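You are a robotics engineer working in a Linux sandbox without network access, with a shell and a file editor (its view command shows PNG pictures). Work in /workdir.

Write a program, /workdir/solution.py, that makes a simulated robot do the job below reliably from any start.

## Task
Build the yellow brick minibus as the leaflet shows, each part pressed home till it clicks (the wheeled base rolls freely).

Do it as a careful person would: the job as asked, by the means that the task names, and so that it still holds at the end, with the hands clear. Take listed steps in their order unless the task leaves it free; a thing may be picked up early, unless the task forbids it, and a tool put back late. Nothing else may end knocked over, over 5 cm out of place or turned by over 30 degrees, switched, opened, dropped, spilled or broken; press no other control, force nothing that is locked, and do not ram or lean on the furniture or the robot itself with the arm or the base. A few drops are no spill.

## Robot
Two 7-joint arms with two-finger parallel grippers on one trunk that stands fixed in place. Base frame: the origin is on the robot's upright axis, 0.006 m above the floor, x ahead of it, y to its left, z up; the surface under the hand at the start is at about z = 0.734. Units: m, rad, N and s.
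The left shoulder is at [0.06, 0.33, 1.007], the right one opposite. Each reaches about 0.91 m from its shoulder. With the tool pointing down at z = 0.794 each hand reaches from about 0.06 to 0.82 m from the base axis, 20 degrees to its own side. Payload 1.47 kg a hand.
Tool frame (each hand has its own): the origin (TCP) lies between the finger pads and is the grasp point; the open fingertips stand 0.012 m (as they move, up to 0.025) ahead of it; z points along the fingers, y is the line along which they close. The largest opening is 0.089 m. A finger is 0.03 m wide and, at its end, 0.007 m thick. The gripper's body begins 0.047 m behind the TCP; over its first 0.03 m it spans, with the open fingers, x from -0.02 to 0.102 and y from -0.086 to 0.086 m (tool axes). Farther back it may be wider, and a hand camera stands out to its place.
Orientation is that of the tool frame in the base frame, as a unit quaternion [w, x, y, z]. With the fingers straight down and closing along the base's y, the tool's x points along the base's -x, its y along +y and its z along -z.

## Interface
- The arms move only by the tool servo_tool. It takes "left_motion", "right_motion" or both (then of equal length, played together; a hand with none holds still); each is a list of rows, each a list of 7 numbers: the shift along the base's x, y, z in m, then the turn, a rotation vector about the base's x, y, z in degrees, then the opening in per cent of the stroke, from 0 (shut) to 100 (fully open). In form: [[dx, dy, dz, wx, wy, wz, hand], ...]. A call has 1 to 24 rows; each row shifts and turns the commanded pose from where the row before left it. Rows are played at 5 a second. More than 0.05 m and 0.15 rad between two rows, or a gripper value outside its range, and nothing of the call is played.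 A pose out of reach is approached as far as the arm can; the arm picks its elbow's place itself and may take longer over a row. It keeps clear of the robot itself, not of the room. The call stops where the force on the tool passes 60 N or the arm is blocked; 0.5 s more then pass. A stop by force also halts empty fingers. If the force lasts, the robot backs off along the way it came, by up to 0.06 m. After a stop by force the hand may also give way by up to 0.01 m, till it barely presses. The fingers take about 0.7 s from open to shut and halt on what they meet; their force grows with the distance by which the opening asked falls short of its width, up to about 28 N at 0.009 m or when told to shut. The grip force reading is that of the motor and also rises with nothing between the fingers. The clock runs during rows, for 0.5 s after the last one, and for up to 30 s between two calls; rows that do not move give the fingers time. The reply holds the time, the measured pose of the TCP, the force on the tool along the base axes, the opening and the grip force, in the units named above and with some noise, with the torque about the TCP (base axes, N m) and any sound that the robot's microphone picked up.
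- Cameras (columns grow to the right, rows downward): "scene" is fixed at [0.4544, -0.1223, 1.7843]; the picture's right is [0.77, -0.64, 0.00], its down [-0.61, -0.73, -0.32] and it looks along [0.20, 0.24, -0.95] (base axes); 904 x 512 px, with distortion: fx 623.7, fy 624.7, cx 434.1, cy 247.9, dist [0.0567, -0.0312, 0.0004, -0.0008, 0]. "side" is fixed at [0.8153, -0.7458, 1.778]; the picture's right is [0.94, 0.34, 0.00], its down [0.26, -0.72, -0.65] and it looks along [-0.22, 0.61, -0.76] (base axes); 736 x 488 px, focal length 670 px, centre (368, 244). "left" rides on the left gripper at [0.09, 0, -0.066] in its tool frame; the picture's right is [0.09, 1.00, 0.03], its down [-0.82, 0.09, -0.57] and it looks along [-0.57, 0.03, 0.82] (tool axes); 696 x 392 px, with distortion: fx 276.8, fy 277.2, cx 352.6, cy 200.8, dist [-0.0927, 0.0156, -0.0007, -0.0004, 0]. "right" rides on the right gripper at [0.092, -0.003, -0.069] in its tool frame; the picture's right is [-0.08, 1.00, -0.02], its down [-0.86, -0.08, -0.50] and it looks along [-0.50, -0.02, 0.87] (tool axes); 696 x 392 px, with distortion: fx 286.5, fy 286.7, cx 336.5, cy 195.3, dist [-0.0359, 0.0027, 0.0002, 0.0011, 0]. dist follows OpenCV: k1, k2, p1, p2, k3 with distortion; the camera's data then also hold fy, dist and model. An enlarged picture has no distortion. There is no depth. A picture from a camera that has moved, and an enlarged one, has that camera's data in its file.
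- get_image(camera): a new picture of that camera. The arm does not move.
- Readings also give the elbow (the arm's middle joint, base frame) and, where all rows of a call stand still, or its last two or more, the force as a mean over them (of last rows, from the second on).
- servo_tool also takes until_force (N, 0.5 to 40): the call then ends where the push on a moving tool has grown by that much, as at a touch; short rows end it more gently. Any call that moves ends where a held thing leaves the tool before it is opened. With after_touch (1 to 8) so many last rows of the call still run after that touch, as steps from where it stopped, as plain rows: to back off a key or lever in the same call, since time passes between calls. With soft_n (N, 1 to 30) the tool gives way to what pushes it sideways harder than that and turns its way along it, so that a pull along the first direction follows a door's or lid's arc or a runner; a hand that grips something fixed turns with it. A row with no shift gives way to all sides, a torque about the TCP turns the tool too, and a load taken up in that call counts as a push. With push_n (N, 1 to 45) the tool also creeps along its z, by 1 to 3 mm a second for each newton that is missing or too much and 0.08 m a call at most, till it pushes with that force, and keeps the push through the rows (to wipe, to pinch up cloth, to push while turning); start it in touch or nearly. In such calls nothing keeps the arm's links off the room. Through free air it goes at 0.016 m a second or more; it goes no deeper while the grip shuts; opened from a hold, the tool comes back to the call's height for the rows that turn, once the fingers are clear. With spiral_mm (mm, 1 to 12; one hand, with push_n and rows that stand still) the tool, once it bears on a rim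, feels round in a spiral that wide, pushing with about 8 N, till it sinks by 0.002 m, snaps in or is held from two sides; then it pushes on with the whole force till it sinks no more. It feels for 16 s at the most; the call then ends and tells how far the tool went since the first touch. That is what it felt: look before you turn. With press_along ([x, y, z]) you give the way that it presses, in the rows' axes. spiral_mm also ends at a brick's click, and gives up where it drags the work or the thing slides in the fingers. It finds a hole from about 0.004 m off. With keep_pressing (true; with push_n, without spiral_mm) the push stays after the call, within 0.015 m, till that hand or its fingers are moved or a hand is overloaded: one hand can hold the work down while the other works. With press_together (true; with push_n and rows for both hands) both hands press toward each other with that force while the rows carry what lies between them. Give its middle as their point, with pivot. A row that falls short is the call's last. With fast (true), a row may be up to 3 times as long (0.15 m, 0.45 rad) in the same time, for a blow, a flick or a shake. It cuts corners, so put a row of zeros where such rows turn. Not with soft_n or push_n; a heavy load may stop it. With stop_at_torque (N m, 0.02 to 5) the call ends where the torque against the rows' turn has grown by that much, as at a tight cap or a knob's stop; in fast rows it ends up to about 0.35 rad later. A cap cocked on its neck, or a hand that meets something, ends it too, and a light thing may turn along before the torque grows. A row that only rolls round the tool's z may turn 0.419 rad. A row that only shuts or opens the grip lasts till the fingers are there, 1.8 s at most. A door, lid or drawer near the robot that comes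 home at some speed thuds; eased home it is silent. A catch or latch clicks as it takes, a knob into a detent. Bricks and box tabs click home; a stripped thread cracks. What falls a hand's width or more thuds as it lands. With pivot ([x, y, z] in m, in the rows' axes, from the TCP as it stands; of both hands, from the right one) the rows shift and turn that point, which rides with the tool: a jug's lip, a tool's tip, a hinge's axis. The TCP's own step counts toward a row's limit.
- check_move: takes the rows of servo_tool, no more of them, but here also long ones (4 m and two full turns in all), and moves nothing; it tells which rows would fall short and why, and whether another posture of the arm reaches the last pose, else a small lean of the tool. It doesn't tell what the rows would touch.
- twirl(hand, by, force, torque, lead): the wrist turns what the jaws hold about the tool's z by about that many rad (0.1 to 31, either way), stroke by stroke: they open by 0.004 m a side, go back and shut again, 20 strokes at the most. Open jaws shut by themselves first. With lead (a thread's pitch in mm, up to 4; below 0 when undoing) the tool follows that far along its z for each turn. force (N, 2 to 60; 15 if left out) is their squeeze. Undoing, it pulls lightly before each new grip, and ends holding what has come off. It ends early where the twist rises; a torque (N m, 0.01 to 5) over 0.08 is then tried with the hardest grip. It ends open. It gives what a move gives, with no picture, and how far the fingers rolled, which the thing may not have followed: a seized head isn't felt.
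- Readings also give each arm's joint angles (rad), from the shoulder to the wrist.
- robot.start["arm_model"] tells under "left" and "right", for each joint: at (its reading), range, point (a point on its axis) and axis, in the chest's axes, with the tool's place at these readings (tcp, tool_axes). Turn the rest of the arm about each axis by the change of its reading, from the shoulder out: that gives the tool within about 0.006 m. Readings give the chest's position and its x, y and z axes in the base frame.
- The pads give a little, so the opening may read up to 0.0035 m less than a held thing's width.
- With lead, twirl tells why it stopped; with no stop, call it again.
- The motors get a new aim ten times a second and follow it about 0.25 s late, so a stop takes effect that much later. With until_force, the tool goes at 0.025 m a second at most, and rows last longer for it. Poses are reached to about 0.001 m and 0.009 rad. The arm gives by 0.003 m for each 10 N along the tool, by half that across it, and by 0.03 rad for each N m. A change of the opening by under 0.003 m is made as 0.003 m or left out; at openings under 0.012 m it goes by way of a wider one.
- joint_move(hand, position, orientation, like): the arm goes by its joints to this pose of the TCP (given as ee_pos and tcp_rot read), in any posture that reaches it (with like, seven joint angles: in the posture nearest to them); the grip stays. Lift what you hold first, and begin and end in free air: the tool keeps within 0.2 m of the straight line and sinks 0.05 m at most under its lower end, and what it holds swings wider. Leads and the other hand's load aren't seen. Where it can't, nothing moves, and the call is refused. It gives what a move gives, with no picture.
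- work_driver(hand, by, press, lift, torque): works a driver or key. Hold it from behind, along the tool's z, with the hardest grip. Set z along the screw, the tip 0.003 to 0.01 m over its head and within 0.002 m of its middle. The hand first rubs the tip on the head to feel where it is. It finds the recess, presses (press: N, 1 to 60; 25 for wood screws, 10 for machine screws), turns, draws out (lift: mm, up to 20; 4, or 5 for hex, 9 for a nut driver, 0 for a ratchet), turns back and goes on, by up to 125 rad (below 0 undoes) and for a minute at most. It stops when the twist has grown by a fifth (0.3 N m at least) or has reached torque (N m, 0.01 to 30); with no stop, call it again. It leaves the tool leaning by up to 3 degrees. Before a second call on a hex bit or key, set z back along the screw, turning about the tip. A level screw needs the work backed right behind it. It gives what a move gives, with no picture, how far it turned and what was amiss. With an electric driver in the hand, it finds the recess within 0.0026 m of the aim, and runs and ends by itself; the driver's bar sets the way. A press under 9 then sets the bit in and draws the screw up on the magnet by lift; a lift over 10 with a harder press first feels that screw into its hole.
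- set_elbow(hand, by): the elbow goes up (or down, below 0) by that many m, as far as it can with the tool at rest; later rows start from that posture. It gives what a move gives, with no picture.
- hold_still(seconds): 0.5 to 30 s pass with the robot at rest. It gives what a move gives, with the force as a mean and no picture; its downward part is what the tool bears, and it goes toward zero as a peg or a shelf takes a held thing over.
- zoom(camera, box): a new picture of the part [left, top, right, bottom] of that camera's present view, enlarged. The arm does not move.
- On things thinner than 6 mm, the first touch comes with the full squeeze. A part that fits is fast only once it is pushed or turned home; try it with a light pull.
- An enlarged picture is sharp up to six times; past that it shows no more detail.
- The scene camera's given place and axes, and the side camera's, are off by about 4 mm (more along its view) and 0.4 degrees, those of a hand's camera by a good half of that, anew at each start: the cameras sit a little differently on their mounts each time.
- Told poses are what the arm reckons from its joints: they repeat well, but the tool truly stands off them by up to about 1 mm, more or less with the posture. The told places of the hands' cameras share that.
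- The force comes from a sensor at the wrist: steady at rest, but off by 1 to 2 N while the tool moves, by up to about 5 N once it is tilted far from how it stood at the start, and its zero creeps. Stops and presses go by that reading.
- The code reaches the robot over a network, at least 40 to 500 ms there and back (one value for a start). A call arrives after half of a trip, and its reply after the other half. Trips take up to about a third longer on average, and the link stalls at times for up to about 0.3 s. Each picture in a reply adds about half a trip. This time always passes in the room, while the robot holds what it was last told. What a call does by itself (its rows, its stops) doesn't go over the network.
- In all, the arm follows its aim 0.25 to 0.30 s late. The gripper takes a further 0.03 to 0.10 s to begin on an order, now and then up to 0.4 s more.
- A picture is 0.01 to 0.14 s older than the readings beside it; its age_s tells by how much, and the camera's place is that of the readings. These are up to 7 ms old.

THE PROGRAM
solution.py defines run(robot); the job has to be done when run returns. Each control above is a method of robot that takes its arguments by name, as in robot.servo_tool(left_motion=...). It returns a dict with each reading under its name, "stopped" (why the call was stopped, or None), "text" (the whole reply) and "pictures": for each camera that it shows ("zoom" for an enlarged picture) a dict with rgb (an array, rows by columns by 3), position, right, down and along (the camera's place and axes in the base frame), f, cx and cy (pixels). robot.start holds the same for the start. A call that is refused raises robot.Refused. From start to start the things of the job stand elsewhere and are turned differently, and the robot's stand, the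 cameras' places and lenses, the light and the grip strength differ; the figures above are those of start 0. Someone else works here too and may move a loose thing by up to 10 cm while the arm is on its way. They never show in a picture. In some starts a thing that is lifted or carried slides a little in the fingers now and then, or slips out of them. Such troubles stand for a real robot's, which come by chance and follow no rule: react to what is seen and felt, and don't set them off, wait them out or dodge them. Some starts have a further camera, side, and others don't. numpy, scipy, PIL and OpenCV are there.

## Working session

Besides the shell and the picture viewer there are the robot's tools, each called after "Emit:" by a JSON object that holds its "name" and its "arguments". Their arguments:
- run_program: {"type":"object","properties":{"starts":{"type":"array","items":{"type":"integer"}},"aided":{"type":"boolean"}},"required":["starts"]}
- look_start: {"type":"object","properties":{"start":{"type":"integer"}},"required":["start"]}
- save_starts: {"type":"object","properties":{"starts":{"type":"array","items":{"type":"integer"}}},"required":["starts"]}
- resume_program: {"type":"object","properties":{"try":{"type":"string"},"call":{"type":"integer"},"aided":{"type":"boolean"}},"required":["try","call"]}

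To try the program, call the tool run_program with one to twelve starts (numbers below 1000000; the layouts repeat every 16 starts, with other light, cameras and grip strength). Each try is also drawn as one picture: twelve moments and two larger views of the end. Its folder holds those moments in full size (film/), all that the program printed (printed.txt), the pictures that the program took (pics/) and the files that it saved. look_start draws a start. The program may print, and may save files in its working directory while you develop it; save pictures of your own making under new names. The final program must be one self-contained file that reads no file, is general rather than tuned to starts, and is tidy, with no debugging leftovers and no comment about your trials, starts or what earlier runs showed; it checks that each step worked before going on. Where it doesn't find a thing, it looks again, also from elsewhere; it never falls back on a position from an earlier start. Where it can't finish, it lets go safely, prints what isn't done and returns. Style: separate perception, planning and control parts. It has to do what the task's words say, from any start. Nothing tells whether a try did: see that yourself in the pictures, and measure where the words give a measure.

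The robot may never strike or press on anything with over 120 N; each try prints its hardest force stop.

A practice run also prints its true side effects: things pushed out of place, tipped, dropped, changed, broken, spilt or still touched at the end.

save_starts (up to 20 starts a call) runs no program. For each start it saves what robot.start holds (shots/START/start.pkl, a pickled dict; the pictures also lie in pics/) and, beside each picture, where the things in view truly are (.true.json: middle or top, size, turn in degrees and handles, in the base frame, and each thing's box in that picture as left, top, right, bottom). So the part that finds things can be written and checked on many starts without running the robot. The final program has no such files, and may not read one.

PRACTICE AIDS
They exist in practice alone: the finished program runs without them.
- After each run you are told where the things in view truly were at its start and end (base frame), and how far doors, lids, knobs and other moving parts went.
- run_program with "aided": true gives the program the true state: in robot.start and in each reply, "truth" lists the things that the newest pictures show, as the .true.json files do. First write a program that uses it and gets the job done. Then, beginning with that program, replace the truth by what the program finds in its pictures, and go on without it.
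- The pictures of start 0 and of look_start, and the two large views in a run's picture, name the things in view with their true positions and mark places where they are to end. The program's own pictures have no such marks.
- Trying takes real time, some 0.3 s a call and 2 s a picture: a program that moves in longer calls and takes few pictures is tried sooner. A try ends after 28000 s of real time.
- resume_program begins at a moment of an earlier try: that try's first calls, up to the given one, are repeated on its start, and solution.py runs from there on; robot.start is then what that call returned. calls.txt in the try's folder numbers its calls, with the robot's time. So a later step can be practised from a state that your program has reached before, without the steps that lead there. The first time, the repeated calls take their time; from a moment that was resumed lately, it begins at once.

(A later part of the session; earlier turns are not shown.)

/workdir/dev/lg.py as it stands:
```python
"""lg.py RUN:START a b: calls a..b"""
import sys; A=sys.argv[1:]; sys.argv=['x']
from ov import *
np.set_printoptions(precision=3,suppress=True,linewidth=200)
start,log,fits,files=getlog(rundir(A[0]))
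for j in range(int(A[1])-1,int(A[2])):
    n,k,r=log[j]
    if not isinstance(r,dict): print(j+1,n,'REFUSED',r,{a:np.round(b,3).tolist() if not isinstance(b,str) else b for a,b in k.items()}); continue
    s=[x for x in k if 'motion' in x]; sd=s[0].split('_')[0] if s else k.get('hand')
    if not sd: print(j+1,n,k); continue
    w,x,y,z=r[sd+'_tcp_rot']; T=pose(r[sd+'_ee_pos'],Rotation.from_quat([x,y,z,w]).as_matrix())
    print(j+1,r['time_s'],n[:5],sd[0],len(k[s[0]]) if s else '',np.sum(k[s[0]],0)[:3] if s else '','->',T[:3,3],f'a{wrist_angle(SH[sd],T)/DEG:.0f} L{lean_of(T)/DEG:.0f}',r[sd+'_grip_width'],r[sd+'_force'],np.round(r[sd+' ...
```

Emit:
{"name": "run_program", "arguments": {"starts": [53,54,55,56,57,58,59,60]}}

```text
start 53: the program ran to its end; ended at 775 s after 406 calls; force stops 0; side effects: none; picture: runs/027_start53/film.png
truly, at the start (base frame, m): dark grey wheeled base middle [0.536, 0.134, 0.768], turned 14.0 degrees; yellow two-by-four brick middle [0.711, 0.486, 0.765], turned -151.0 degrees; yellow two-by-four brick middle [0.645, -0.188, 0.765], turned -134.0 degrees; white two-by-four brick middle [0.688, -0.036, 0.765], turned 120.0 degrees; yellow two-by-four sloped brick middle [0.569, 0.529, 0.765], turned -82.0 degrees; blue one-by-four window frame middle [0.628, 0.435, 0.775], turned -157.0 degrees; blue one-by-two window frame middle [0.587, 0.293, 0.775], turned -116.0 degrees; blue one-by-two window frame middle [0.55, -0.248, 0.775], turned -160.0 degrees; blue one-by-four window frame middle [0.568, 0.393, 0.775], turned 79.0 degrees; yellow two-by-four brick middle [0.588, -0.294, 0.765], turned 10.0 degrees; white two-by-four brick middle [0.666, 0.386, 0.765], turned -129.0 degrees; yellow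 two-by-four brick middle [0.534, 0.335, 0.765], turned 111.0 degrees; orange round brick middle [0.535, -0.147, 0.765], turned 62.0 degrees; toy wheel middle [0.479, 0.162, 0.764], turned to 0.0 degrees (shut 0.0, open 360.0); toy wheel middle [0.498, 0.084, 0.764], turned to 0.0 degrees (shut 0.0, open 360.0); toy wheel middle [0.574, 0.185, 0.764], turned to 0.0 degrees (shut 0.0, open 360.0)
truly, at the end (base frame, m): dark grey wheeled base middle [0.422, 0.079, 0.768], turned -89.0 degrees; yellow two-by-four brick middle [0.421, 0.127, 0.851], turned -179.0 degrees; yellow two-by-four brick middle [0.406, 0.11, 0.793], turned -89.0 degrees; white two-by-four brick middle [0.422, 0.095, 0.851], turned -179.0 degrees; yellow two-by-four sloped brick middle [0.424, 0.031, 0.793], turned -89.0 degrees; blue one-by-four window frame middle [0.423, 0.055, 0.822], turned -179.0 degrees; blue one-by-two window frame middle [0.398, 0.094, 0.822], turned -89.0 degrees; blue one-by-two window frame middle [0.446, 0.095, 0.822], turned -89.0 degrees; blue one-by-four window frame middle [0.421, 0.135, 0.822], turned -179.0 degrees; yellow two-by-four brick middle [0.423, 0.063, 0.851], turned -179.0 degrees; white two-by-four brick middle [0.423, 0.063, 0.793], turned -179.0 degrees; yellow two-by-four brick middle [0.438, 0.111, 0.793], turned 91.0 degrees; orange round brick middle [0.423, 0.063, 0.87], turned 91.0 degrees; left brick tray middle [0.625, 0.417, 0.758], turned -89.0 degrees; toy wheel middle [0.381, 0.127, 0.764], turned to 8.1 degrees (shut 0.0, open 360.0); toy wheel middle [0.461, 0.129, 0.764], turned to 15.9 degrees (shut 0.0, open 360.0)
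truly, parts that move: toy wheel turns from 0 (shut) to 360 (open) degrees: 0 at the start, 0 to 0 on the way, 0 at the end; toy wheel turns from 0 (shut) to 360 (open) degrees: 0 at the start, 0 to 0 on the way, 0 at the end; toy wheel turns from 0 (shut) to 360 (open) degrees: 0 at the start, 0 to 0 on the way, 0 at the end; toy wheel turns from 0 (shut) to 360 (open) degrees: 0 at the start, -4.5 to 8.1 on the way, 8.1 at the end; toy wheel turns from 0 (shut) to 360 (open) degrees: 0 at the start, 0 to 0 on the way, 0 at the end; toy wheel turns from 0 (shut) to 360 (open) degrees: -0.1 at the start, -0.1 to -0.1 on the way, -0.1 at the end; toy wheel turns from 0 (shut) to 360 (open) degrees: 0.2 at the start, 0.2 to 0.2 on the way, 0.2 at the end; toy wheel turns from 0 (shut) to 360 (open) degrees: 0.5 at the start, 0.5 to 0.5 on the way, 0.5 at the end

start 54: the program ran to its end; ended at 913 s after 552 calls; force stops 1, the hardest at 60 N; side effects: none; picture: runs/027_start54/film.png
truly, at the start (base frame, m): dark grey wheeled base middle [0.506, -0.044, 0.763], turned -12.0 degrees; yellow two-by-four brick middle [0.534, 0.325, 0.761], turned 49.0 degrees; yellow two-by-four brick middle [0.62, 0.37, 0.761], turned 27.0 degrees; white two-by-four brick middle [0.501, -0.217, 0.761], turned 81.0 degrees; yellow two-by-four sloped brick middle [0.635, -0.393, 0.761], turned -101.0 degrees; blue one-by-four window frame middle [0.591, -0.196, 0.77], turned -24.0 degrees; blue one-by-two window frame middle [0.557, -0.425, 0.77], turned 52.0 degrees; blue one-by-two window frame middle [0.498, 0.238, 0.77], turned 34.0 degrees; blue one-by-four window frame middle [0.574, -0.24, 0.77], turned -41.0 degrees; yellow two-by-four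 brick middle [0.502, -0.292, 0.761], turned -177.0 degrees; white two-by-four brick middle [0.617, 0.285, 0.761], turned 168.0 degrees; yellow two-by-four brick middle [0.624, -0.309, 0.761], turned 76.0 degrees; orange round brick middle [0.68, 0.337, 0.761], turned 101.0 degrees; toy wheel middle [0.466, 0.006, 0.759], turned to 0.0 degrees (shut 0.0, open 360.0); left brick tray middle [0.593, -0.315, 0.753], turned -87.0 degrees; toy wheel middle [0.562, -0.015, 0.759], turned to 0.0 degrees (shut 0.0, open 360.0)
truly, at the end (base frame, m): dark grey wheeled base middle [0.448, -0.025, 0.763], turned -90.0 degrees; yellow two-by-four brick middle [0.464, -0.058, 0.789], turned -90.0 degrees; yellow two-by-four brick middle [0.432, -0.057, 0.789], turned -90.0 degrees; white two-by-four brick middle [0.501, -0.217, 0.761], turned 81.0 degrees; yellow two-by-four sloped brick middle [0.449, 0.023, 0.789], turned 90.0 degrees; blue one-by-four window frame middle [0.591, -0.196, 0.77], turned -24.0 degrees; blue one-by-two window frame middle [0.472, -0.042, 0.818], turned 90.0 degrees; blue one-by-two window frame middle [0.444, -0.036, 0.815], turned 90.0 degrees; blue one-by-four window frame middle [0.448, -0.082, 0.818], turned 180.0 degrees; yellow two-by-four brick middle [0.502, -0.292, 0.761], turned -177.0 degrees; white two-by-four brick middle [0.448, -0.009, 0.789], turned 0.0 degrees; yellow two-by-four brick middle [0.624, -0.309, 0.761], turned 76.0 degrees; orange round brick middle [0.68, 0.337, 0.761], turned 101.0 degrees; left brick tray middle [0.593, -0.315, 0.753], turned -87.0 degrees; right brick tray middle [0.613, 0.263, 0.753], turned -91.0 degrees
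truly, parts that move: toy wheel turns from 0 (shut) to 360 (open) degrees: 0 at the start, 0 to 0 on the way, 0 at the end; toy wheel turns from 0 (shut) to 360 (open) degrees: 0 at the start, 0 to 0 on the way, 0 at the end; toy wheel turns from 0 (shut) to 360 (open) degrees: 0 at the start, 0 to 0 on the way, 0 at the end; toy wheel turns from 0 (shut) to 360 (open) degrees: 0 at the start, 0 to 0 on the way, 0 at the end; toy wheel turns from 0 (shut) to 360 (open) degrees: 1 at the start, 1 to 1 on the way, 1 at the end; toy wheel turns from 0 (shut) to 360 (open) degrees: -1 at the start, -1 to -1 on the way, -1 at the end; toy wheel turns from 0 (shut) to 360 (open) degrees: 0.2 at the start, 0.2 to 0.2 on the way, 0.2 at the end; toy wheel turns from 0 (shut) to 360 (open) degrees: 0.9 at the start, 0.9 to 0.9 on the way, 0.9 at the end

start 55: the program ran to its end; ended at 687 s after 458 calls; force stops 0; side effects: none; picture: runs/027_start55/film.png
truly, at the start (base frame, m): dark grey wheeled base middle [0.631, 0.064, 0.761], turned 79.0 degrees; yellow two-by-four brick middle [0.532, 0.453, 0.759], turned -111.0 degrees; yellow two-by-four brick middle [0.633, 0.272, 0.759], turned -26.0 degrees; white two-by-four brick middle [0.661, -0.145, 0.759], turned -71.0 degrees; yellow two-by-four sloped brick middle [0.519, -0.175, 0.759], turned -65.0 degrees; blue one-by-four window frame middle [0.667, 0.47, 0.769], turned 136.0 degrees; blue one-by-two window frame middle [0.592, 0.447, 0.769], turned 127.0 degrees; blue one-by-two window frame middle [0.53, -0.31, 0.769], turned 29.0 degrees; blue one-by-four window frame middle [0.59, 0.375, 0.769], turned 94.0 degrees; yellow two-by-four brick middle [0.653, 0.339, 0.759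], turned 104.0 degrees; white two-by-four brick middle [0.522, 0.349, 0.759], turned 73.0 degrees; yellow two-by-four brick middle [0.637, -0.299, 0.759], turned 11.0 degrees; orange round brick middle [0.508, -0.276, 0.759], turned 98.0 degrees; toy wheel middle [0.601, 0.12, 0.757], turned to 0.0 degrees (shut 0.0, open 360.0); toy wheel middle [0.583, 0.023, 0.757], turned to 0.0 degrees (shut 0.0, open 360.0); left brick tray middle [0.634, 0.353, 0.751], turned -95.0 degrees
truly, at the end (base frame, m): 
truly, parts that move: toy wheel turns from 0 (shut) to 360 (open) degrees: 0 at the start, 0 to 0 on the way, 0 at the end; toy wheel turns from 0 (shut) to 360 (open) degrees: 0 at the start, 0 to 0 on the way, 0 at the end; toy wheel turns from 0 (shut) to 360 (open) degrees: 0 at the start, 0 to 0 on the way, 0 at the end; toy wheel turns from 0 (shut) to 360 (open) degrees: 0 at the start, 0 to 0 on the way, 0 at the end; toy wheel turns from 0 (shut) to 360 (open) degrees: 2.2 at the start, 2.2 to 2.2 on the way, 2.2 at the end; toy wheel turns from 0 (shut) to 360 (open) degrees: -0.8 at the start, -0.8 to -0.8 on the way, -0.8 at the end; toy wheel turns from 0 (shut) to 360 (open) degrees: 1.6 at the start, 1.6 to 1.6 on the way, 1.6 at the end; toy wheel turns from 0 (shut) to 360 (open) degrees: 4.1 at the start, 4.1 to 4.1 on the way, 4.1 at the end

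start 56: the program ran to its end; ended at 689 s after 365 calls; force stops 0; side effects: none; picture: runs/027_start56/film.png
truly, at the start (base frame, m): dark grey wheeled base middle [0.685, 0.053, 0.754], turned 109.0 degrees; yellow two-by-four brick middle [0.741, -0.152, 0.752], turned -18.0 degrees; yellow two-by-four brick middle [0.715, -0.296, 0.752], turned 74.0 degrees; white two-by-four brick middle [0.618, -0.191, 0.752], turned 171.0 degrees; yellow two-by-four sloped brick middle [0.791, 0.291, 0.752], turned 22.0 degrees; blue one-by-four window frame middle [0.674, 0.459, 0.761], turned -85.0 degrees; blue one-by-two window frame middle [0.595, 0.296, 0.761], turned -120.0 degrees; blue one-by-two window frame middle [0.622, -0.327, 0.761], turned -24.0 degrees; blue one-by-four window frame middle [0.686, 0.251, 0.761], turned -126.0 degrees; yellow two-by-four brick middle [0.768, 0.448, 0.752], turned 150.0 degrees; white two-by-four brick middle [0.693, 0.351, 0.752], turned 132.0 degrees; yellow two-by-four brick middle [0.638, 0.414, 0.752], turned -69.0 degrees; orange round brick middle [0.611, -0.277, 0.752], turned -177.0 degrees; left brick tray middle [0.681, 0.346, 0.744], turned -85.0 degrees; toy wheel middle [0.631, 0.086, 0.75], turned to -0.0 degrees (shut 0.0, open 360.0); toy wheel middle [0.707, 0.112, 0.75], turned to -0.0 degrees (shut 0.0, open 360.0)
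truly, at the end (base frame, m): dark grey wheeled base middle [0.467, 0.007, 0.754], turned 88.0 degrees; yellow two-by-four brick middle [0.484, 0.038, 0.78], turned -92.0 degrees; yellow two-by-four brick middle [0.452, 0.039, 0.78], turned 89.0 degrees; white two-by-four brick middle [0.467, 0.023, 0.837], turned 178.0 degrees; yellow two-by-four sloped brick middle [0.465, -0.041, 0.78], turned -92.0 degrees; blue one-by-four window frame middle [0.466, -0.017, 0.808], turned 179.0 degrees; blue one-by-two window frame middle [0.443, 0.023, 0.808], turned -92.0 degrees; blue one-by-two window frame middle [0.491, 0.022, 0.808], turned -92.0 degrees; blue one-by-four window frame middle [0.468, 0.063, 0.808], turned -2.0 degrees; yellow two-by-four brick middle [0.466, -0.009, 0.837], turned 179.0 degrees; white two-by-four brick middle [0.466, -0.009, 0.78], turned -2.0 degrees; yellow two-by-four brick middle [0.468, 0.055, 0.837], turned -1.0 degrees; orange round brick middle [0.466, -0.009, 0.856], turned 179.0 degrees
truly, parts that move: toy wheel turns from 0 (shut) to 360 (open) degrees: -0 at the start, -0 to -0 on the way, -0 at the end; toy wheel turns from 0 (shut) to 360 (open) degrees: -0 at the start, -0 to -0 on the way, -0 at the end; toy wheel turns from 0 (shut) to 360 (open) degrees: -0 at the start, -0 to -0 on the way, -0 at the end; toy wheel turns from 0 (shut) to 360 (open) degrees: -0 at the start, -0 to -0 on the way, -0 at the end; toy wheel turns from 0 (shut) to 360 (open) degrees: 1.6 at the start, 1.6 to 1.6 on the way, 1.6 at the end; toy wheel turns from 0 (shut) to 360 (open) degrees: -3.1 at the start, -3.1 to -3.1 on the way, -3.1 at the end; toy wheel turns from 0 (shut) to 360 (open) degrees: 0.7 at the start, 0.7 to 0.7 on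 the way, 0.7 at the end; toy wheel turns from 0 (shut) to 360 (open) degrees: 3.6 at the start, 3.6 to 3.6 on the way, 3.6 at the end

start 57: the program ran to its end; ended at 657 s after 424 calls; force stops 0; side effects: none; picture: runs/027_start57/film.png
truly, at the start (base frame, m): dark grey wheeled base middle [0.606, 0.057, 0.753], turned -30.0 degrees; yellow two-by-four brick middle [0.787, -0.28, 0.751], turned -71.0 degrees; yellow two-by-four brick middle [0.693, 0.303, 0.751], turned -117.0 degrees; white two-by-four brick middle [0.595, -0.28, 0.751], turned 178.0 degrees; yellow two-by-four sloped brick middle [0.638, -0.201, 0.751], turned -148.0 degrees; blue one-by-four window frame middle [0.689, -0.182, 0.761], turned 123.0 degrees; blue one-by-two window frame middle [0.704, -0.323, 0.761], turned -65.0 degrees; blue one-by-two window frame middle [0.552, 0.195, 0.761], turned -71.0 degrees; blue one-by-four window frame middle [0.693, -0.266, 0.761], turned 178.0 degrees; yellow two-by-four brick middle [0.619, 0.425, 0.751], turned -70.0 degrees; white two-by-four brick middle [0.662, -0.413, 0.751], turned -158.0 degrees; yellow two-by-four brick middle [0.552, 0.4, 0.751], turned 27.0 degrees; orange round brick middle [0.552, 0.303, 0.751], turned -79.0 degrees; toy wheel middle [0.584, 0.116, 0.749], turned to -0.0 degrees (shut 0.0, open 360.0); toy wheel middle [0.543, 0.047, 0.749], turned to -0.0 degrees (shut 0.0, open 360.0); right brick tray middle [0.652, 0.324, 0.743], turned -82.0 degrees
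truly, at the end (base frame, m): dark grey wheeled base middle [0.463, 0.004, 0.753], turned -89.0 degrees; yellow two-by-four brick middle [0.462, 0.02, 0.837], turned 2.0 degrees; yellow two-by-four brick middle [0.447, -0.029, 0.779], turned -89.0 degrees; white two-by-four brick middle [0.463, -0.012, 0.837], turned 1.0 degrees; yellow two-by-four sloped brick middle [0.461, 0.052, 0.779], turned 91.0 degrees; blue one-by-four window frame middle [0.462, 0.028, 0.808], turned -179.0 degrees; blue one-by-two window frame middle [0.487, -0.012, 0.808], turned -89.0 degrees; blue one-by-two window frame middle [0.439, -0.013, 0.808], turned -89.0 degrees; blue one-by-four window frame middle [0.464, -0.052, 0.808], turned 1.0 degrees; yellow two-by-four brick middle [0.464, -0.044, 0.837], turned -178.0 degrees; white two-by-four brick middle [0.462, 0.02, 0.779], turned -179.0 degrees; yellow two-by-four brick middle [0.479, -0.028, 0.779], turned -89.0 degrees; orange round brick middle [0.462, 0.019, 0.856], turned -88.0 degrees
truly, parts that move: toy wheel turns from 0 (shut) to 360 (open) degrees: -0 at the start, -0 to -0 on the way, -0 at the end; toy wheel turns from 0 (shut) to 360 (open) degrees: -0 at the start, -0 to -0 on the way, -0 at the end; toy wheel turns from 0 (shut) to 360 (open) degrees: -0 at the start, -0 to -0 on the way, -0 at the end; toy wheel turns from 0 (shut) to 360 (open) degrees: -0 at the start, -0 to -0 on the way, -0 at the end; toy wheel turns from 0 (shut) to 360 (open) degrees: 0.2 at the start, 0.2 to 0.2 on the way, 0.2 at the end; toy wheel turns from 0 (shut) to 360 (open) degrees: -1.7 at the start, -1.7 to -1.7 on the way, -1.7 at the end; toy wheel turns from 0 (shut) to 360 (open) degrees: 0.1 at the start, 0.1 to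 0.1 on the way, 0.1 at the end; toy wheel turns from 0 (shut) to 360 (open) degrees: 0.2 at the start, 0.2 to 0.2 on the way, 0.2 at the end

start 58: the program ran to its end; ended at 608 s after 409 calls; force stops 0; side effects: none; picture: runs/027_start58/film.png
truly, at the start (base frame, m): dark grey wheeled base middle [0.599, 0.054, 0.757], turned 103.0 degrees; yellow two-by-four brick middle [0.518, 0.433, 0.755], turned 11.0 degrees; yellow two-by-four brick middle [0.737, -0.351, 0.755], turned 12.0 degrees; white two-by-four brick middle [0.549, -0.288, 0.755], turned 114.0 degrees; yellow two-by-four sloped brick middle [0.581, 0.448, 0.755], turned 9.0 degrees; blue one-by-four window frame middle [0.637, 0.402, 0.765], turned 92.0 degrees; blue one-by-two window frame middle [0.545, 0.371, 0.765], turned -174.0 degrees; blue one-by-two window frame middle [0.603, -0.399, 0.765], turned 59.0 degrees; blue one-by-four window frame middle [0.648, 0.249, 0.765], turned -163.0 degrees; yellow two-by-four brick middle [0.529, 0.255, 0.755], turned -122.0 degrees; white two-by-four brick middle [0.654, 0.332, 0.755], turned 178.0 degrees; yellow two-by-four brick middle [0.638, -0.261, 0.755], turned -114.0 degrees; orange round brick middle [0.586, -0.339, 0.755], turned -38.0 degrees; toy wheel middle [0.548, 0.093, 0.753], turned to -0.0 degrees (shut 0.0, open 360.0); toy wheel middle [0.571, -0.003, 0.753], turned to -0.0 degrees (shut 0.0, open 360.0); toy wheel middle [0.626, 0.111, 0.753], turned to -0.0 degrees (shut 0.0, open 360.0)
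truly, at the end (base frame, m): dark grey wheeled base middle [0.453, -0.014, 0.757], turned 88.0 degrees; yellow two-by-four brick middle [0.452, -0.03, 0.841], turned -2.0 degrees; yellow two-by-four brick middle [0.47, 0.017, 0.783], turned 88.0 degrees; white two-by-four brick middle [0.453, 0.002, 0.841], turned 178.0 degrees; yellow two-by-four sloped brick middle [0.451, -0.062, 0.783], turned -92.0 degrees; blue one-by-four window frame middle [0.454, 0.042, 0.812], turned 178.0 degrees; blue one-by-two window frame middle [0.429, 0.002, 0.812], turned -92.0 degrees; blue one-by-two window frame middle [0.477, 0.001, 0.812], turned 88.0 degrees; blue one-by-four window frame middle [0.452, -0.038, 0.812], turned 178.0 degrees; yellow two-by-four brick middle [0.454, 0.034, 0.841], turned -2.0 degrees; white two-by-four brick middle [0.452, -0.03, 0.783], turned -2.0 degrees; yellow two-by-four brick middle [0.438, 0.018, 0.783], turned -92.0 degrees; orange round brick middle [0.452, -0.03, 0.86], turned -2.0 degrees; left brick tray middle [0.623, 0.338, 0.747], turned -89.0 degrees
truly, parts that move: toy wheel turns from 0 (shut) to 360 (open) degrees: -0 at the start, -0 to -0 on the way, -0 at the end; toy wheel turns from 0 (shut) to 360 (open) degrees: -0 at the start, -0 to -0 on the way, -0 at the end; toy wheel turns from 0 (shut) to 360 (open) degrees: -0 at the start, -0 to -0 on the way, -0 at the end; toy wheel turns from 0 (shut) to 360 (open) degrees: -0 at the start, -46.4 to -0 on the way, -46.4 at the end; toy wheel turns from 0 (shut) to 360 (open) degrees: -0 at the start, -0 to -0 on the way, -0 at the end; toy wheel turns from 0 (shut) to 360 (open) degrees: -2.7 at the start, -2.7 to -2.7 on the way, -2.7 at the end; toy wheel turns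 from 0 (shut) to 360 (open) degrees: 0.2 at the start, 0.2 to 0.2 on the way, 0.2 at the end; toy wheel turns from 0 (shut) to 360 (open) degrees: -2.6 at the start, -2.6 to -2.6 on the way, -2.6 at the end

start 59: the program ran to its end; ended at 862 s after 424 calls; force stops 0; side effects: none; picture: runs/027_start59/film.png
truly, at the start (base frame, m): dark grey wheeled base middle [0.671, 0.045, 0.75], turned 69.0 degrees; yellow two-by-four brick middle [0.709, 0.319, 0.748], turned -49.0 degrees; yellow two-by-four brick middle [0.605, 0.422, 0.748], turned -138.0 degrees; white two-by-four brick middle [0.525, -0.106, 0.748], turned -101.0 degrees; yellow two-by-four sloped brick middle [0.699, -0.155, 0.748], turned -35.0 degrees; blue one-by-four window frame middle [0.691, 0.506, 0.753], turned -8.0 degrees; blue one-by-two window frame middle [0.59, -0.314, 0.757], turned 0.0 degrees; blue one-by-two window frame middle [0.579, 0.253, 0.757], turned 78.0 degrees; blue one-by-four window frame middle [0.555, -0.255, 0.757], turned 19.0 degrees; yellow two-by-four brick middle [0.607, -0.109, 0.748], turned 74.0 degrees; white two-by-four brick middle [0.682, 0.455, 0.748], turned 78.0 degrees; yellow two-by-four brick middle [0.657, -0.237, 0.748], turned 4.0 degrees; orange round brick middle [0.618, 0.358, 0.748], turned -153.0 degrees; toy wheel middle [0.651, 0.105, 0.746], turned to -0.0 degrees (shut 0.0, open 360.0); toy wheel middle [0.616, 0.014, 0.746], turned to -0.0 degrees (shut 0.0, open 360.0); left brick tray middle [0.628, -0.225, 0.74], turned -98.0 degrees
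truly, at the end (base frame, m): dark grey wheeled base middle [0.435, 0.067, 0.75], turned 92.0 degrees; yellow two-by-four brick middle [0.452, 0.036, 0.776], turned -88.0 degrees; yellow two-by-four brick middle [0.435, 0.083, 0.833], turned 2.0 degrees; white two-by-four brick middle [0.436, 0.051, 0.833], turned 2.0 degrees; yellow two-by-four sloped brick middle [0.434, 0.115, 0.776], turned 92.0 degrees; blue one-by-four window frame middle [0.434, 0.091, 0.804], turned 2.0 degrees; blue one-by-two window frame middle [0.412, 0.05, 0.804], turned -88.0 degrees; blue one-by-two window frame middle [0.46, 0.052, 0.804], turned 92.0 degrees; blue one-by-four window frame middle [0.437, 0.011, 0.804], turned 2.0 degrees; yellow two-by-four brick middle [0.437, 0.019, 0.833], turned -178.0 degrees; white two-by-four brick middle [0.435, 0.083, 0.776], turned 2.0 degrees; yellow two-by-four brick middle [0.42, 0.035, 0.776], turned -88.0 degrees; orange round brick middle [0.435, 0.083, 0.852], turned -178.0 degrees; crayons middle [0.361, -0.74, 0.741], turned -11.0 degrees; toy wheel middle [0.394, 0.115, 0.746], turned to -24.8 degrees (shut 0.0, open 360.0); clay middle [0.468, -0.773, 0.742], turned -92.0 degrees
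truly, parts that move: toy wheel turns from 0 (shut) to 360 (open) degrees: -0 at the start, -0 to -0 on the way, -0 at the end; toy wheel turns from 0 (shut) to 360 (open) degrees: -0 at the start, -0 to -0 on the way, -0 at the end; toy wheel turns from 0 (shut) to 360 (open) degrees: -0 at the start, -0 to -0 on the way, -0 at the end; toy wheel turns from 0 (shut) to 360 (open) degrees: -0 at the start, -0 to -0 on the way, -0 at the end; toy wheel turns from 0 (shut) to 360 (open) degrees: -1.6 at the start, -1.6 to -1.6 on the way, -1.6 at the end; toy wheel turns from 0 (shut) to 360 (open) degrees: 2.9 at the start, 2.9 to 2.9 on the way, 2.9 at the end; toy wheel turns from 0 (shut) to 360 (open) degrees: 2.2 at the start, 2.2 to 2.2 on the way, 2.2 at the end; toy wheel turns from 0 (shut) to 360 (open) degrees: -1.6 at the start, -1.6 to -1.6 on the way, -1.6 at the end

start 60: the program ran to its end; ended at 1132 s after 651 calls; force stops 0; side effects: minibus on the floor; picture: runs/027_start60/film.png
truly, at the start (base frame, m): dark grey wheeled base middle [0.725, 0.038, 0.75], turned -152.0 degrees; yellow two-by-four brick middle [0.825, -0.185, 0.747], turned 151.0 degrees; yellow two-by-four brick middle [0.554, 0.309, 0.747], turned -34.0 degrees; white two-by-four brick middle [0.668, 0.154, 0.747], turned 3.0 degrees; yellow two-by-four sloped brick middle [0.73, -0.304, 0.747], turned -117.0 degrees; blue one-by-four window frame middle [0.742, -0.149, 0.757], turned -87.0 degrees; blue one-by-two window frame middle [0.744, -0.234, 0.757], turned 175.0 degrees; blue one-by-two window frame middle [0.596, 0.151, 0.757], turned 102.0 degrees; blue one-by-four window frame middle [0.773, -0.36, 0.757], turned -1.0 degrees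; yellow two-by-four brick middle [0.653, -0.246, 0.747], turned 12.0 degrees; white two-by-four brick middle [0.685, -0.158, 0.747], turned -111.0 degrees; yellow two-by-four brick middle [0.718, 0.34, 0.747], turned -12.0 degrees; orange round brick middle [0.579, 0.228, 0.747], turned 159.0 degrees; crayons middle [0.572, -0.825, 0.741], turned 0.0 degrees; right brick tray middle [0.682, 0.277, 0.74], turned -68.0 degrees; toy wheel middle [0.662, 0.051, 0.746], turned to -0.0 degrees (shut 0.0, open 360.0)
truly, at the end (base frame, m): dark grey wheeled base middle [0.471, -0.001, 0.75], turned -90.0 degrees; yellow two-by-four brick middle [0.825, -0.185, 0.747], turned 151.0 degrees; yellow two-by-four brick middle [0.554, 0.309, 0.747], turned -34.0 degrees; white two-by-four brick middle [0.471, 0.015, 0.775], turned 0.0 degrees; yellow two-by-four sloped brick middle [0.471, 0.047, 0.775], turned 90.0 degrees; blue one-by-four window frame middle [0.471, -0.057, 0.804], turned 180.0 degrees; blue one-by-two window frame middle [0.447, -0.017, 0.804], turned 90.0 degrees; blue one-by-two window frame middle [0.495, -0.017, 0.804], turned 90.0 degrees; blue one-by-four window frame middle [-0.391, -0.257, -0.001], turned -116.0 degrees; yellow two-by-four brick middle [0.455, -0.033, 0.775], turned 90.0 degrees; white two-by-four brick middle [0.685, -0.158, 0.747], turned -111.0 degrees; yellow two-by-four brick middle [0.487, -0.033, 0.775], turned -90.0 degrees; orange round brick middle [0.579, 0.228, 0.747], turned 159.0 degrees
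truly, parts that move: toy wheel turns from 0 (shut) to 360 (open) degrees: -0 at the start, -24.1 to 8.6 on the way, -24.1 at the end; toy wheel turns from 0 (shut) to 360 (open) degrees: -0 at the start, -0 to -0 on the way, -0 at the end; toy wheel turns from 0 (shut) to 360 (open) degrees: -0 at the start, -0 to -0 on the way, -0 at the end; toy wheel turns from 0 (shut) to 360 (open) degrees: -0 at the start, -0 to -0 on the way, -0 at the end; toy wheel turns from 0 (shut) to 360 (open) degrees: -0 at the start, -0 to -0 on the way, -0 at the end; toy wheel turns from 0 (shut) to 360 (open) degrees: -2.9 at the start, -2.9 to -2.9 on the way, -2.9 at the end; toy wheel turns from 0 (shut) to 360 (open) degrees: 0.2 at the start, 0.2 to 0.2 on the way, 0.2 at the end; toy wheel turns from 0 (shut) to 360 (open) degrees: -2.2 at the start, -2.2 to -2.2 on the way, -2.2 at the end
```

```bash
cd /workdir; python3 dev/sm.py 27 | sed 's/ g-\?[0-9.]*\((q[0-9.-]*)\)\?//g' | cut -c1-2600
```

```text
027_start53: l8.2*/w64 |S0@57 r0.8/w32... P31 C=22 <pop@77>. P54 C=21 |S1@93 l4.1/w64... P30 P54 C=26 |S2@132 l0.6/w64... P30 C=26 |S3@155 l1.2/w64... P30 C=24 |S4@178 l1.9/w64... P28 C=12 |S5@208 l1.7/w32... P14 C=11 |S6@230 r2.0/w32... P14... P14 C=10 |S7@261 l0.6/w64... P28 C=11 |S8@284 l4.1/w64... P28 C=18 |S9@317 r5.2/w64... P28 P34 C=10 |S10@351 r3.0/w64... P28 C=10 |S11@375 r0.9/w32... P28 C=14 {404 770 CHECKED 12 clicks 12 missing []} {The minibus is built.} {real 980 cpu 68}
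027_start54: l8.1*/w64 |S0@63 {68 142 SETBACK the fingers did notet hold of the yellow brick} {83 166 CHECKED 0 clicks 0 missing []} |S0@83 l0.9/w32..... P31. P54 C <@125 stopped in row 1 (left hand): the force on the tool passed its limit at 60 >=1 |S1@129 l3.0/w64... P30 P54 C=32 |S2@166 l0.8/w64... P31 C=25 |S3@192 r0.9/w64... P30. P54 C=32 |S4@232 r2.3/w64... P28 C=19 |S5@263 r1.2/w32... P14 C=10 |S6@285 l1.8/w32... P14 {308 502 SETBACK the small window is not on its studs} {323 524 CHECKED 6 clicks 6 missing ['small window']} |S6@367 {367 598 SETBACK no small window is to be seen} {382 618 CHECKED 6 clicks 6 missing ['small window']} |S6@403 {409 668 SETBACK the small window is not where it was} {424 693 CHECKED 6 clicks 6 missing ['small window']} |S6@428 {432 708 SETBACK the small window is not where it was} {447 732 CHECKED 6 clicks 6 missing ['small window']} |S6@493 {493 816 SETBACK no small window is to be seen} {508 838 CHECKED 6 clicks 6 missing ['small window']} |S6@522 {526 868 SETBACK the small window is not where it was} {541 892 CHECKED 6 clicks 6 missing ['small window']} |S6@545 {549 906 SETBACK the small window is not where it was} {549 906 SETBACK too many setbacks in a row} {Not done: left side window, windscreen, rear roof brick, white roof brick, front roof brick, roof li} {real 1067 cpu 148}
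027_start55: l8.6*/w64 |S0@63 r0.8/w32..... P31. P54 C=36 |S1@109 l4.1/w64... P30 P54 C=28 |S2@147 r0.7/w64... P31 P54 C=30 |S3@186 r2.2/w64... P30 P54 C=54 |S4@227 l1.9/w64... P28 C=12 |S5@260 l1.1/w32... P14 C=11 |S6@282 r1.8/w32... P14... P14 C=10 |S7@314 l1.5/w64... P28 C=18 |S8@338 l2.2/w64... P28 C=16 |S9@370 l0.8/w64... P28 C=15 |S10@393 l1.3/w64... P28... P28 C=13 |S11@426 r1.9/w32... P28 C=9 {456 683 CHECKED 12 clicks 12 missing []} {The minibus is built.} {real 926 cpu 64}
027_start56: l9.5*/w64 |S0@62 r1.5/w64... P31 C=16 |S1@84 r5.1/w64... P31 C=14 |S2@106 l3.0/w64... P30 C=17 |S3@130 l4.6/w64... P30 C=16 |S4@152 l2.5/w64... P28 C=16 |S5@186 l0.8/w32... P14 C=4 |S6@207 r1.9/w32... P14 C=4 |S7@229 l1.6/w64... P28 C=14 |S8@254 l2.3/w64... P28 C=12 |S9@285 r5.7/w64... P28 C=9 |S10@309 l5.8/w64... P28 C=21 |S11@334 r4.2/w32... P28 C=9 {363 685 CHECKED 12 clicks 12 missing []} {The minibus is built.} {real 871 cpu 86}
027_start57: l8.0*/w64 |S0@59 l0.8/w32..... P31 C=15 |S1@87 l1.8/w64... P30 C=15 |S2@110 r2.3/w64... P30 C=20 |S3@137 r6.2/w64... P30 C=14 |S4@159 r2.6/w64... P28 C=12 <pop@185> C <@191 stopped in row 8 (right hand): the force on the tool changed by as much as > P34=6 |S5@205 r1.3/w32... P14... P14 C=5 |S6@234 l1.7/w32... P14... P14 C=4 |S7@265 r1.8/w64... P28 C=9 |S8@288 l8.4*/w32 r4.2/w64... P28 C=10 |S9@336 r6.1/w64... P28 <pop, click@355>=11 <pop, click@356>=9. P34 C=5 |S10@370 r4.6/w64... P28 C=13 |S11@395 l0.6/w32... P28 C=8 {422 655 CHECKED 12 clicks 12 missing []} {The minibus is built.} {real 915 cpu 105}
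027_start58: l8.2*/w64 |S0@58 r0.9/w64... P31 C=16 |S1@81 r3.5/w64... P30 C=16 |S2@103 l0.8/w64... P30 C=16 |S3@129 l16.2*/w32 l0.4/w64... P30 C=16 |S4@167 l1.9/w64... P28 C=10 |S5@197 l1.1/w32... P14 C=8 |S6@221 r1.8/w32... P14 C=3 |S7@243 l0.6/w64... P28... P28... P28 C=10 |S8@287 l2.7/w64... P28 C=9 |S9@318 r5.0/w64... P28 C=10 |S10@342 l8.1*/w32 l1.2/w64... P28 C=8 |S11@380 r0.7/w32... P28 C=9 {407 605 CHECKED 12 clicks 12 missing []} {The minibus is built.} {real 829 cpu 81}
027_start59: r9.9*/w64 |S0@64 l1.5/w64... P31 C=23 |S1@87 r5.0/w64... P30... P30 C=21 |S2@123 l8.7*/w32 r0.4/w64... P31 C=16 |S3@162 r1.5/w64... P30 C=20 |S4@185 r3.2/w64... P28 C=9 |S5@216 l1.0/w32... P14 C=3 |S6@238 r1.1/w32... P14 C=4 |S7@260 l3.4/w64... P28 C=11 |S8@283 r8.3*/w32 r3.7/w64..... P28 C=9 |S9@348 r6.6/w64.. <pop@362>. P28 C=7 C=9 |S10@370 l5.4/w64... P28 C=12 |S11@395 l0.6/w32... P28 C=11 {422 857 CHECKED 12 clicks 12 missing []} {The minibus is built.} {real 1103 cpu 142}
027_start60: r10.1*/w64 |S0@58 l1.6/w32..... P31 P54 C=33 |S1@102 r5.1/w64... P31 P54 C=34 |S2@140 l1.4/w64... P31 C=27 |S3@166 r3.3/w64..... P30. P54 C=36 |S4@215 r9.5*/w15 <@224 stopped in row 1 (right hand): the held thing left the tool; the commanded > {224 370 SETBACK the wide window slipped out of the fingers} {237 390 CHECKED 4 clicks 4 missing []} |S4@237 r10.3*/w64 r1.8/w64... P28 C=18 |S5@281 l1.8/w32... P14... P14... P14 C=8 |S6@321 r6.7/w32... P14 C=8 |S7@345 r17.2*/w64 r10.7*/w64 r10.3*/w64 r12.7*/w64 r16.8*/w64 {435 751 SETBACK the wide window is not where it was} {448 772 CHECKED 7 clicks 7 missing ['wide window']} |S7@458 {461 801 SETBACK the wide window is not where it was} <thud, thud, thud, thud@463> {474 823 CHECKED 7 clicks 7 missing ['wide window']} |S7@502 {502 868 SETBACK no wide window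 is to be seen} {515 888 CHECKED 7 clicks 7 missing ['wide window']} |S7@533 {542 941 SETBACK the wide window is not where it was} {555 962 CHECKED 7 clicks 7 missing ['wide window']} |S7@559 {563 978 SETBACK the wide window is not where it was} {576 999 CHECKED 7 clicks 7 missing ['wide window']} |S7@612 {612 1063 SETBACK no wide window is to be seen} {625 1084 CHECKED 7 clicks 7 missing ['wide window']} |S7@645 {648 1124 SETBACK the wide window is not where it was} {648 1124 SETBACK too many setbacks in a row} {Not done: windscreen, rear roof brick, white roof brick, front roof brick, roof light.} {real 1364 cpu 181}
```

```bash
cd /workdir && awk '$1>=285 && $1<=325' runs/027_start54/printed.txt | cut -c1-230; cd dev; python3 lg.py 27:54 296 309 | cut -c1-220
```

```text
285   466   SEATED q 0.76 0.77 [ 0.06  0.19 -0.13][0.5 0.2 0.1] bus [448.3 -16.  772.1] h89.6 t0.1 right side window
285   466 STEP 6 left side window
285   466   pick left cost 1.8 direct True w 32 open 50 at [499.7 238.8 768.4] h33.6 t0.0 grasp [ 0.   0.  27.4] h-90.0 t0.0
289   475   detect []
289   475   close 0.65 [-1.43 -1.52 -0.09][ 0.   0.  -0.4] up [0. 0. 1.]
289   475   pick left cost 1.8 direct True w 32 open 50 at [498.3 237.2 768.3] h33.2 t0.0 grasp [ 0.   0.  27.4] h-90.0 t0.0
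293   483   took w 31.6 err [-0.09  0.03  0.09][ 0.1  -0.05  0.06] F [-0.3  0.5  0. ]
296   488   sight q 0.76 0.75 off [ 0.01  1.16 57.76][-0.4  0.   0.7] dheld [-0.47 -0.23  0.25][-0.2  0.2 -0.3] bus [448.6 -16.9 771.8] h89.2 t0.1 F [-0.3  0.2 -0.2]
299   492   sight q 0.69 0.66 off [0.09 0.86 6.53][ 0.3 -0.2 -0.2] dheld [-0.4   0.28  0.2 ][0.1 0.1 0.2] bus [448.2 -16.8 772.2] h89.3 t0.3 F [0.4 0.2 0.2]
301   494   sight q 0.70 0.67 off [-0.61 -0.46  3.25][-0.4  0.1 -0.3] dheld [ 0.19 -0.13 -0.22][0.1 0.1 0. ] bus [448.4 -16.4 772.2] h89.3 t0.3 F [ 0.2 -0.3  3.2]
301   494   PRESS 14
302   496      press [-1.1  1.1 -4.   0.2  0.2 -0. ] [ 0.1 -0.2 -0.1  0.2  0.2 -0. ] [-0.6  -0.1   8.8   0.12 -0.    0.01]
303   497      press [-1.3  1.  -3.1  0.  -0.   0. ] [-0.1  0.3  0.   0.1 -0.  -0. ] [-0.1   0.2  13.6   0.11  0.06  0.  ]
304   498      press [ 3.  -2.6  8.9 -0.4 -0.5 -0.2] [-0.1  0.1  0.   0.2 -0.  -0. ] [-0.1   0.1   0.3   0.   -0.04 -0.01]
308   502   SEATED q 0.22 0.67 [ 5.15 -5.68  1.35][-2.   0.1  0.1] bus [448.6 -26.2 772.6] h89.4 t0.1 left side window
308   502 SETBACK the small window is not on its studs
319   506   detect ['yellow br 0.72', 'yellow br 0.73', 'wide wind 0.69', 'orange ro 0.77', 'white bri 0.62', 'wide wind 0.54']
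319   506   detect []
321   520   SEATED q 0.56 0.70 [ 0.09  0.   -0.27][-0.4 -0.1 -0.1] bus [448.1 -25.5 772.4] h89.7 t0.2 white floor brick
321   520   SEATED q 0.83 0.70 [ 0.03  0.01 -0.27][-0.3 -0.1 -0.2] bus [448.1 -25.5 772.4] h89.7 t0.2 bonnet
321   520   SEATED q 0.85 0.70 [ 0.18 -0.   -0.07][-0.2 -0.5  0.1] bus [448.1 -25.5 772.4] h89.7 t0.2 rear window
321   520   SEATED q 0.75 0.70 [-0.01  0.1  -0.08][0.4 0.2 0.1] bus [448.1 -25.5 772.4] h89.7 t0.2 right side window
321   520   SEATED q 0.29 0.70 [ 7.28 -4.04  1.71][ 1.4 -4.4 -2.3] bus [448.1 -25.5 772.4] h89.7 t0.2 left side window
323   524   SEATED q 0.69 0.62 [ 0.07 -0.12 -0.17][-0.5 -0.2  0. ] bus [448.4 -25.  772.4] h89.6 t0.3 white floor brick
323   524   SEATED q 0.86 0.62 [ 0.25 -0.04 -0.06][-0.2 -0.8  0.1] bus [448.4 -25.  772.4] h89.6 t0.3 bonnet
323   524   SEATED q 0.78 0.62 [-0.2  -0.08 -0.85][-0.3 -0.8  0.2] bus [448.4 -25.  772.4] h89.6 t0.3 rear window
323   524   SEATED q 0.66 0.62 [0.61 0.15 0.66][ 0.3 -0.3  0.2] bus [448.4 -25.  772.4] h89.6 t0.3 right side window
323   524   SEATED q 0.22 0.62 [-6.9  -8.08  2.8 ][-1.7 -0.1 -4.5] bus [448.4 -25.  772.4] h89.6 t0.3 left side window
323   524   CHECKED 6 clicks 6 missing ['small window']
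325   527   detect []
296 zoom {'camera': 'left', 'box': [242, 67, 461, 334]}
297 491.6 servo l 11 [ 0.001 -0.    -0.049] -> [ 0.425 -0.033  0.852] a44 L-0 0.0316 [0.3, -0.2, 0.2]   
298 492.5 servo l 1 [ 0.    -0.    -0.002] -> [ 0.425 -0.032  0.85 ] a44 L-1 0.0316 [0.2, -0.2, 0.3]   
299 zoom {'camera': 'left', 'box': [265, 132, 451, 335]}
300 494.3 servo l 3 [ 0.     0.001 -0.005] -> [ 0.425 -0.033  0.847] a44 L-0 0.0316 [0.4, -0.5, 3.5]   
301 zoom {'camera': 'left', 'box': [263, 138, 452, 335]}
302 495.7 servo l 1 [-0.001  0.001 -0.004] -> [ 0.425 -0.033  0.847] a44 L-0 0.0316 [-0.4, -0.3, 9.1]   
303 496.6 servo l 1 [-0.001  0.001 -0.003] -> [ 0.425 -0.032  0.847] a44 L-0 0.0316 [0.1, 0.0, 13.9]   
304 498.0 servo l 3 [ 0.003 -0.003  0.009] -> [ 0.425 -0.032  0.847] a44 L-0 0.0316 [0.1, -0.1, 0.6]   
305 499.1 servo l 1 [0. 0. 0.] -> [ 0.425 -0.032  0.847] a44 L-0 0.0356 [0.0, -0.4, 0.2]   
306 500.8 servo l 5 [0.    0.    0.055] -> [ 0.426 -0.033  0.903] a44 L-0 0.0356 [0.2, -0.2, 0.3]   
307 502.2 servo l 1 [0. 0. 0.] -> [ 0.426 -0.033  0.903] a44 L-0 0.0888 [0.3, -0.2, 0.3]   
308 zoom {'camera': 'left', 'box': [212, 70, 477, 238]}
309 503.8 servo l 2 [0.    0.    0.063] -> [ 0.425 -0.032  0.965] a44 L-0 0.0888 [0.2, -0.2, 0.2]   
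```

```bash
cd /workdir && awk '($1>=215 && $1<=250) || ($1>=345 && $1<=465)' runs/027_start60/printed.txt | grep -v "SEATED\|find_bus" | cut -c1-200
```

```text
215   343 STEP 4 rear window
215   343   pick right cost 9.5 direct False w 16 open 34 at [ 772.9 -361.   755.7] h179.5 t0.0 grasp [ 8.  -0.  16.8] h180.0 t26.0
217   347   detect []
217   347   close 0.69 [-0.11  0.44 -0.28][ 0.  -0.   0.2] up [-0.  0.  1.]
217   347   pick right cost 9.5 direct False w 16 open 34 at [ 772.8 -360.6  755.4] h179.6 t0.0 grasp [ 8.  -0.  16.8] h180.0 t26.0
221   355   took w 15.2 err [ 0.18 -0.22 -0.63][ 0.05  0.24 -0.35] F [0.2 0.  0. ]
221   355   staging [ 464.  -168.   750.7] h-158.5 t0.2 up [0. 0. 1.]
224   370    ! [] stopped in row 1 (right hand): the held thing left the tool; the commanded pose is now the measured one
224   370 SETBACK the wide window slipped out of the fingers
233   374   detect ['yellow br 0.74', 'yellow br 0.73', 'wide wind 0.69', 'orange ro 0.72', 'small win 0.72', 'small win 0.63', 'white bri 0.54']
233   374   detect ['wide wind 0.76 LYING']
237   390   CHECKED 4 clicks 4 missing []
237   390 STEP 4 rear window
237   390   pick right cost 10.3 direct False w 64 open 82 at [ 741.8 -149.3  755.8] h93.3 t0.0 grasp [ 0.   3.3 25.8] h-90.0 t14.0
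239   395   detect ['white bri 0.71', 'yellow br 0.78', 'small win 0.66']
239   395   close 0.64 [ 0.61 -0.01 -0.95][-0.  -0.   0.1] up [-0. -0.  1.]
239   395   pick right cost 10.3 direct False w 64 open 82 at [ 742.5 -149.3  754.9] h93.3 t0.0 grasp [ 0.   3.3 25.8] h-90.0 t14.0
243   404   took w 63.6 err [0.13 0.27 0.16][ 0.06 -0.32 -0.  ] F [ 0.  -0.2  0.2]
243   404   staging [ 496.  -320.   750.6] h91.3 t0.3 up [ 0.   -0.01  1.  ]
250   432   pick right cost 1.8 direct True w 64 open 82 at [ 495.5 -319.2  750.8] h91.1 t0.0 grasp [0.  0.  7.8] h-90.0 t0.0
345   569 STEP 7 windscreen
345   569   pick right cost 17.2 direct False w 64 open 82 at [ 492.1 -186.   739.1] h-148.8 t90.0 grasp [-0.  14.3  0. ] h90.0 t90.0
348   575   detect []
348   575   close 0.61 [ 0.72 -0.    0.8 ][-0.  -0.   0.1] up [-0.  1. -0.]
348   575   pick right cost 17.2 direct False w 64 open 82 at [ 492.8 -186.   739.9] h-148.6 t90.0 grasp [-0.  14.3 -0. ] h-90.0 t90.0
352   584   took w 63.6 err [-0.64 -0.39 -0.32][-0.03  0.41 -0.08] F [ 0.   0.  -0.2]
352   584   staging [ 496.  -312.   739.3] h-177.7 t89.6 up [0.   1.   0.01]
359   601   pick right cost 10.7 direct False w 64 open 82 at [ 496.6 -311.9  740. ] h-177.6 t90.0 grasp [-0.  19.   6.2] h-90.0 t62.0
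363   610   detect []
363   610   close 0.57 [ 0.31 -0.25 -0.86][-0.   0.  -0.3] up [0. 1. 0.]
363   610   pick right cost 10.7 direct False w 64 open 82 at [ 496.9 -312.1  739.2] h-177.9 t90.0 grasp [ 0.  19.   6.2] h-90.0 t62.0
367   618   took w 63.6 err [-0.47 -0.68  0.04][-0.04 -0.07  0.09] F [ 0.2  0.  -0.2]
367   618   staging [ 496.  -312.   750.9] h92.5 t1.9 up [-0.    0.03  1.  ]
375   638   pick right cost 0.3 direct True w 64 open 82 at [ 497.5 -311.   766. ] h92.6 t0.0 grasp [0.  0.  7.8] h-90.0 t0.0
380   644   detect ['wide wind 0.74 LYING']
380   644   detect []
380   644   close 0.74 [ -2.99  -3.66 -12.2 ][ -7.6 179.8  -0. ] up [-0.  0. -1.]
380   644   pick right cost 10.3 direct False w 64 open 82 at [ 494.5 -314.6  753.8] h92.2 t0.0 grasp [ -0.    6.2 -19.9] h90.0 t28.0
382   647   detect []
382   647   close 0.81 [0.46 0.27 0.39][ 0.  -0.  -0.1] up [-0.  0. -1.]
382   647   pick right cost 10.3 direct False w 64 open 82 at [ 495.  -314.4  754.2] h92.2 t0.0 grasp [ -0.    6.2 -19.9] h90.0 t28.0
386   655   took w 63.6 err [-0.52 -0.23 -0.36][ 0.19 -0.38 -0.  ] F [ 0.2 -0.2  0.1]
386   655   staging [ 496.  -312.   739.7] h92.1 t88.4 up [ 0.    1.   -0.03]
394   674   pick right cost 10.3 direct False w 64 open 82 at [ 497.3 -311.8  768.6] h92.1 t90.0 grasp [-0.  19.   6.2] h-90.0 t62.0
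399   681   detect ['wide wind 0.75 LYING']
399   681   detect []
399   681   close 0.75 [-20.49  -8.05 -29.68][-0.   0.  17.6] up [-0.  1. -0.]
399   681   pick right cost 12.8 direct False w 64 open 82 at [ 476.8 -319.9  738.9] h109.8 t90.0 grasp [-0.  19.  20.2] h-90.0 t62.0
401   684   detect []
401   684   close 0.84 [ 0.01 -0.    0.33][ 0.  -0.  -0.1] up [0. 1. 0.]
401   684   pick right cost 12.7 direct False w 64 open 82 at [ 476.8 -319.9  739.3] h109.7 t90.0 grasp [ 0.  19.  20.2] h-90.0 t62.0
405   693   took w 63.6 err [-0.34 -0.5   0.1 ][ 0.05 -0.45  0.2 ] F [-0.3 -0.2  0.1]
405   693   staging [ 496.  -312.   750.9] h92.5 t1.6 up [-0.    0.03  1.  ]
412   707   pick right cost 0.3 direct True w 64 open 82 at [ 496.3 -312.3  763. ] h92.5 t0.0 grasp [0.  0.  7.8] h-90.0 t0.0
417   712   detect ['wide wind 0.78 LYING']
417   712   detect []
417   712   close 0.78 [-22.13  12.65 -24.04][-126.6   -4.2  126.7] up [ 0.  1. -0.]
417   712   pick right cost 16.8 direct False w 64 open 82 at [ 474.2 -299.6  738.9] h-88.7 t90.0 grasp [ 0.  14.3 -0. ] h-90.0 t90.0
419   715   detect []
419   715   close 0.70 [ 0.3  -0.03  0.26][ 0.  0. -0.] up [0. 1. 0.]
419   715   pick right cost 16.8 direct False w 64 open 82 at [ 474.5 -299.6  739.2] h-88.7 t90.0 grasp [ 0.  14.3  0. ] h90.0 t90.0
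423   724   took w 63.6 err [-0.38  0.45  0.34][-0.23  0.23  0.01] F [0.1 0.1 0.2]
423   724   staging [ 472.  -312.   739.2] h2.5 t89.8 up [-0.  1.  0.]
430   742   pick right cost 10.7 direct False w 64 open 82 at [ 472.1 -312.1  739.3] h2.4 t90.0 grasp [ 0.  19.   6.2] h-90.0 t62.0
435   751   detect []
435   751 SETBACK the wide window is not where it was
444   757   detect ['yellow br 0.73', 'yellow br 0.72', 'orange ro 0.73', 'white bri 0.56']
444   757   detect []
448   772   CHECKED 7 clicks 7 missing ['wide window']
450   776   detect []
452   781   detect []
454   784   detect []
456   788   detect []
458   794   detect ['wide wind 0.53 LYING']
458   794 STEP 7 windscreen
458   794   pick right cost 11.3 direct False w 16 open 34 at [ 699.4 -289.9  750.1] h92.5 t0.0 grasp [ -8.5  -0.  -24.3] h180.0 t28.0
461   801   detect []
461   801 SETBACK the wide window is not where it was
463   807    ! ['heard: thud, thud, thud, thud'] None
```

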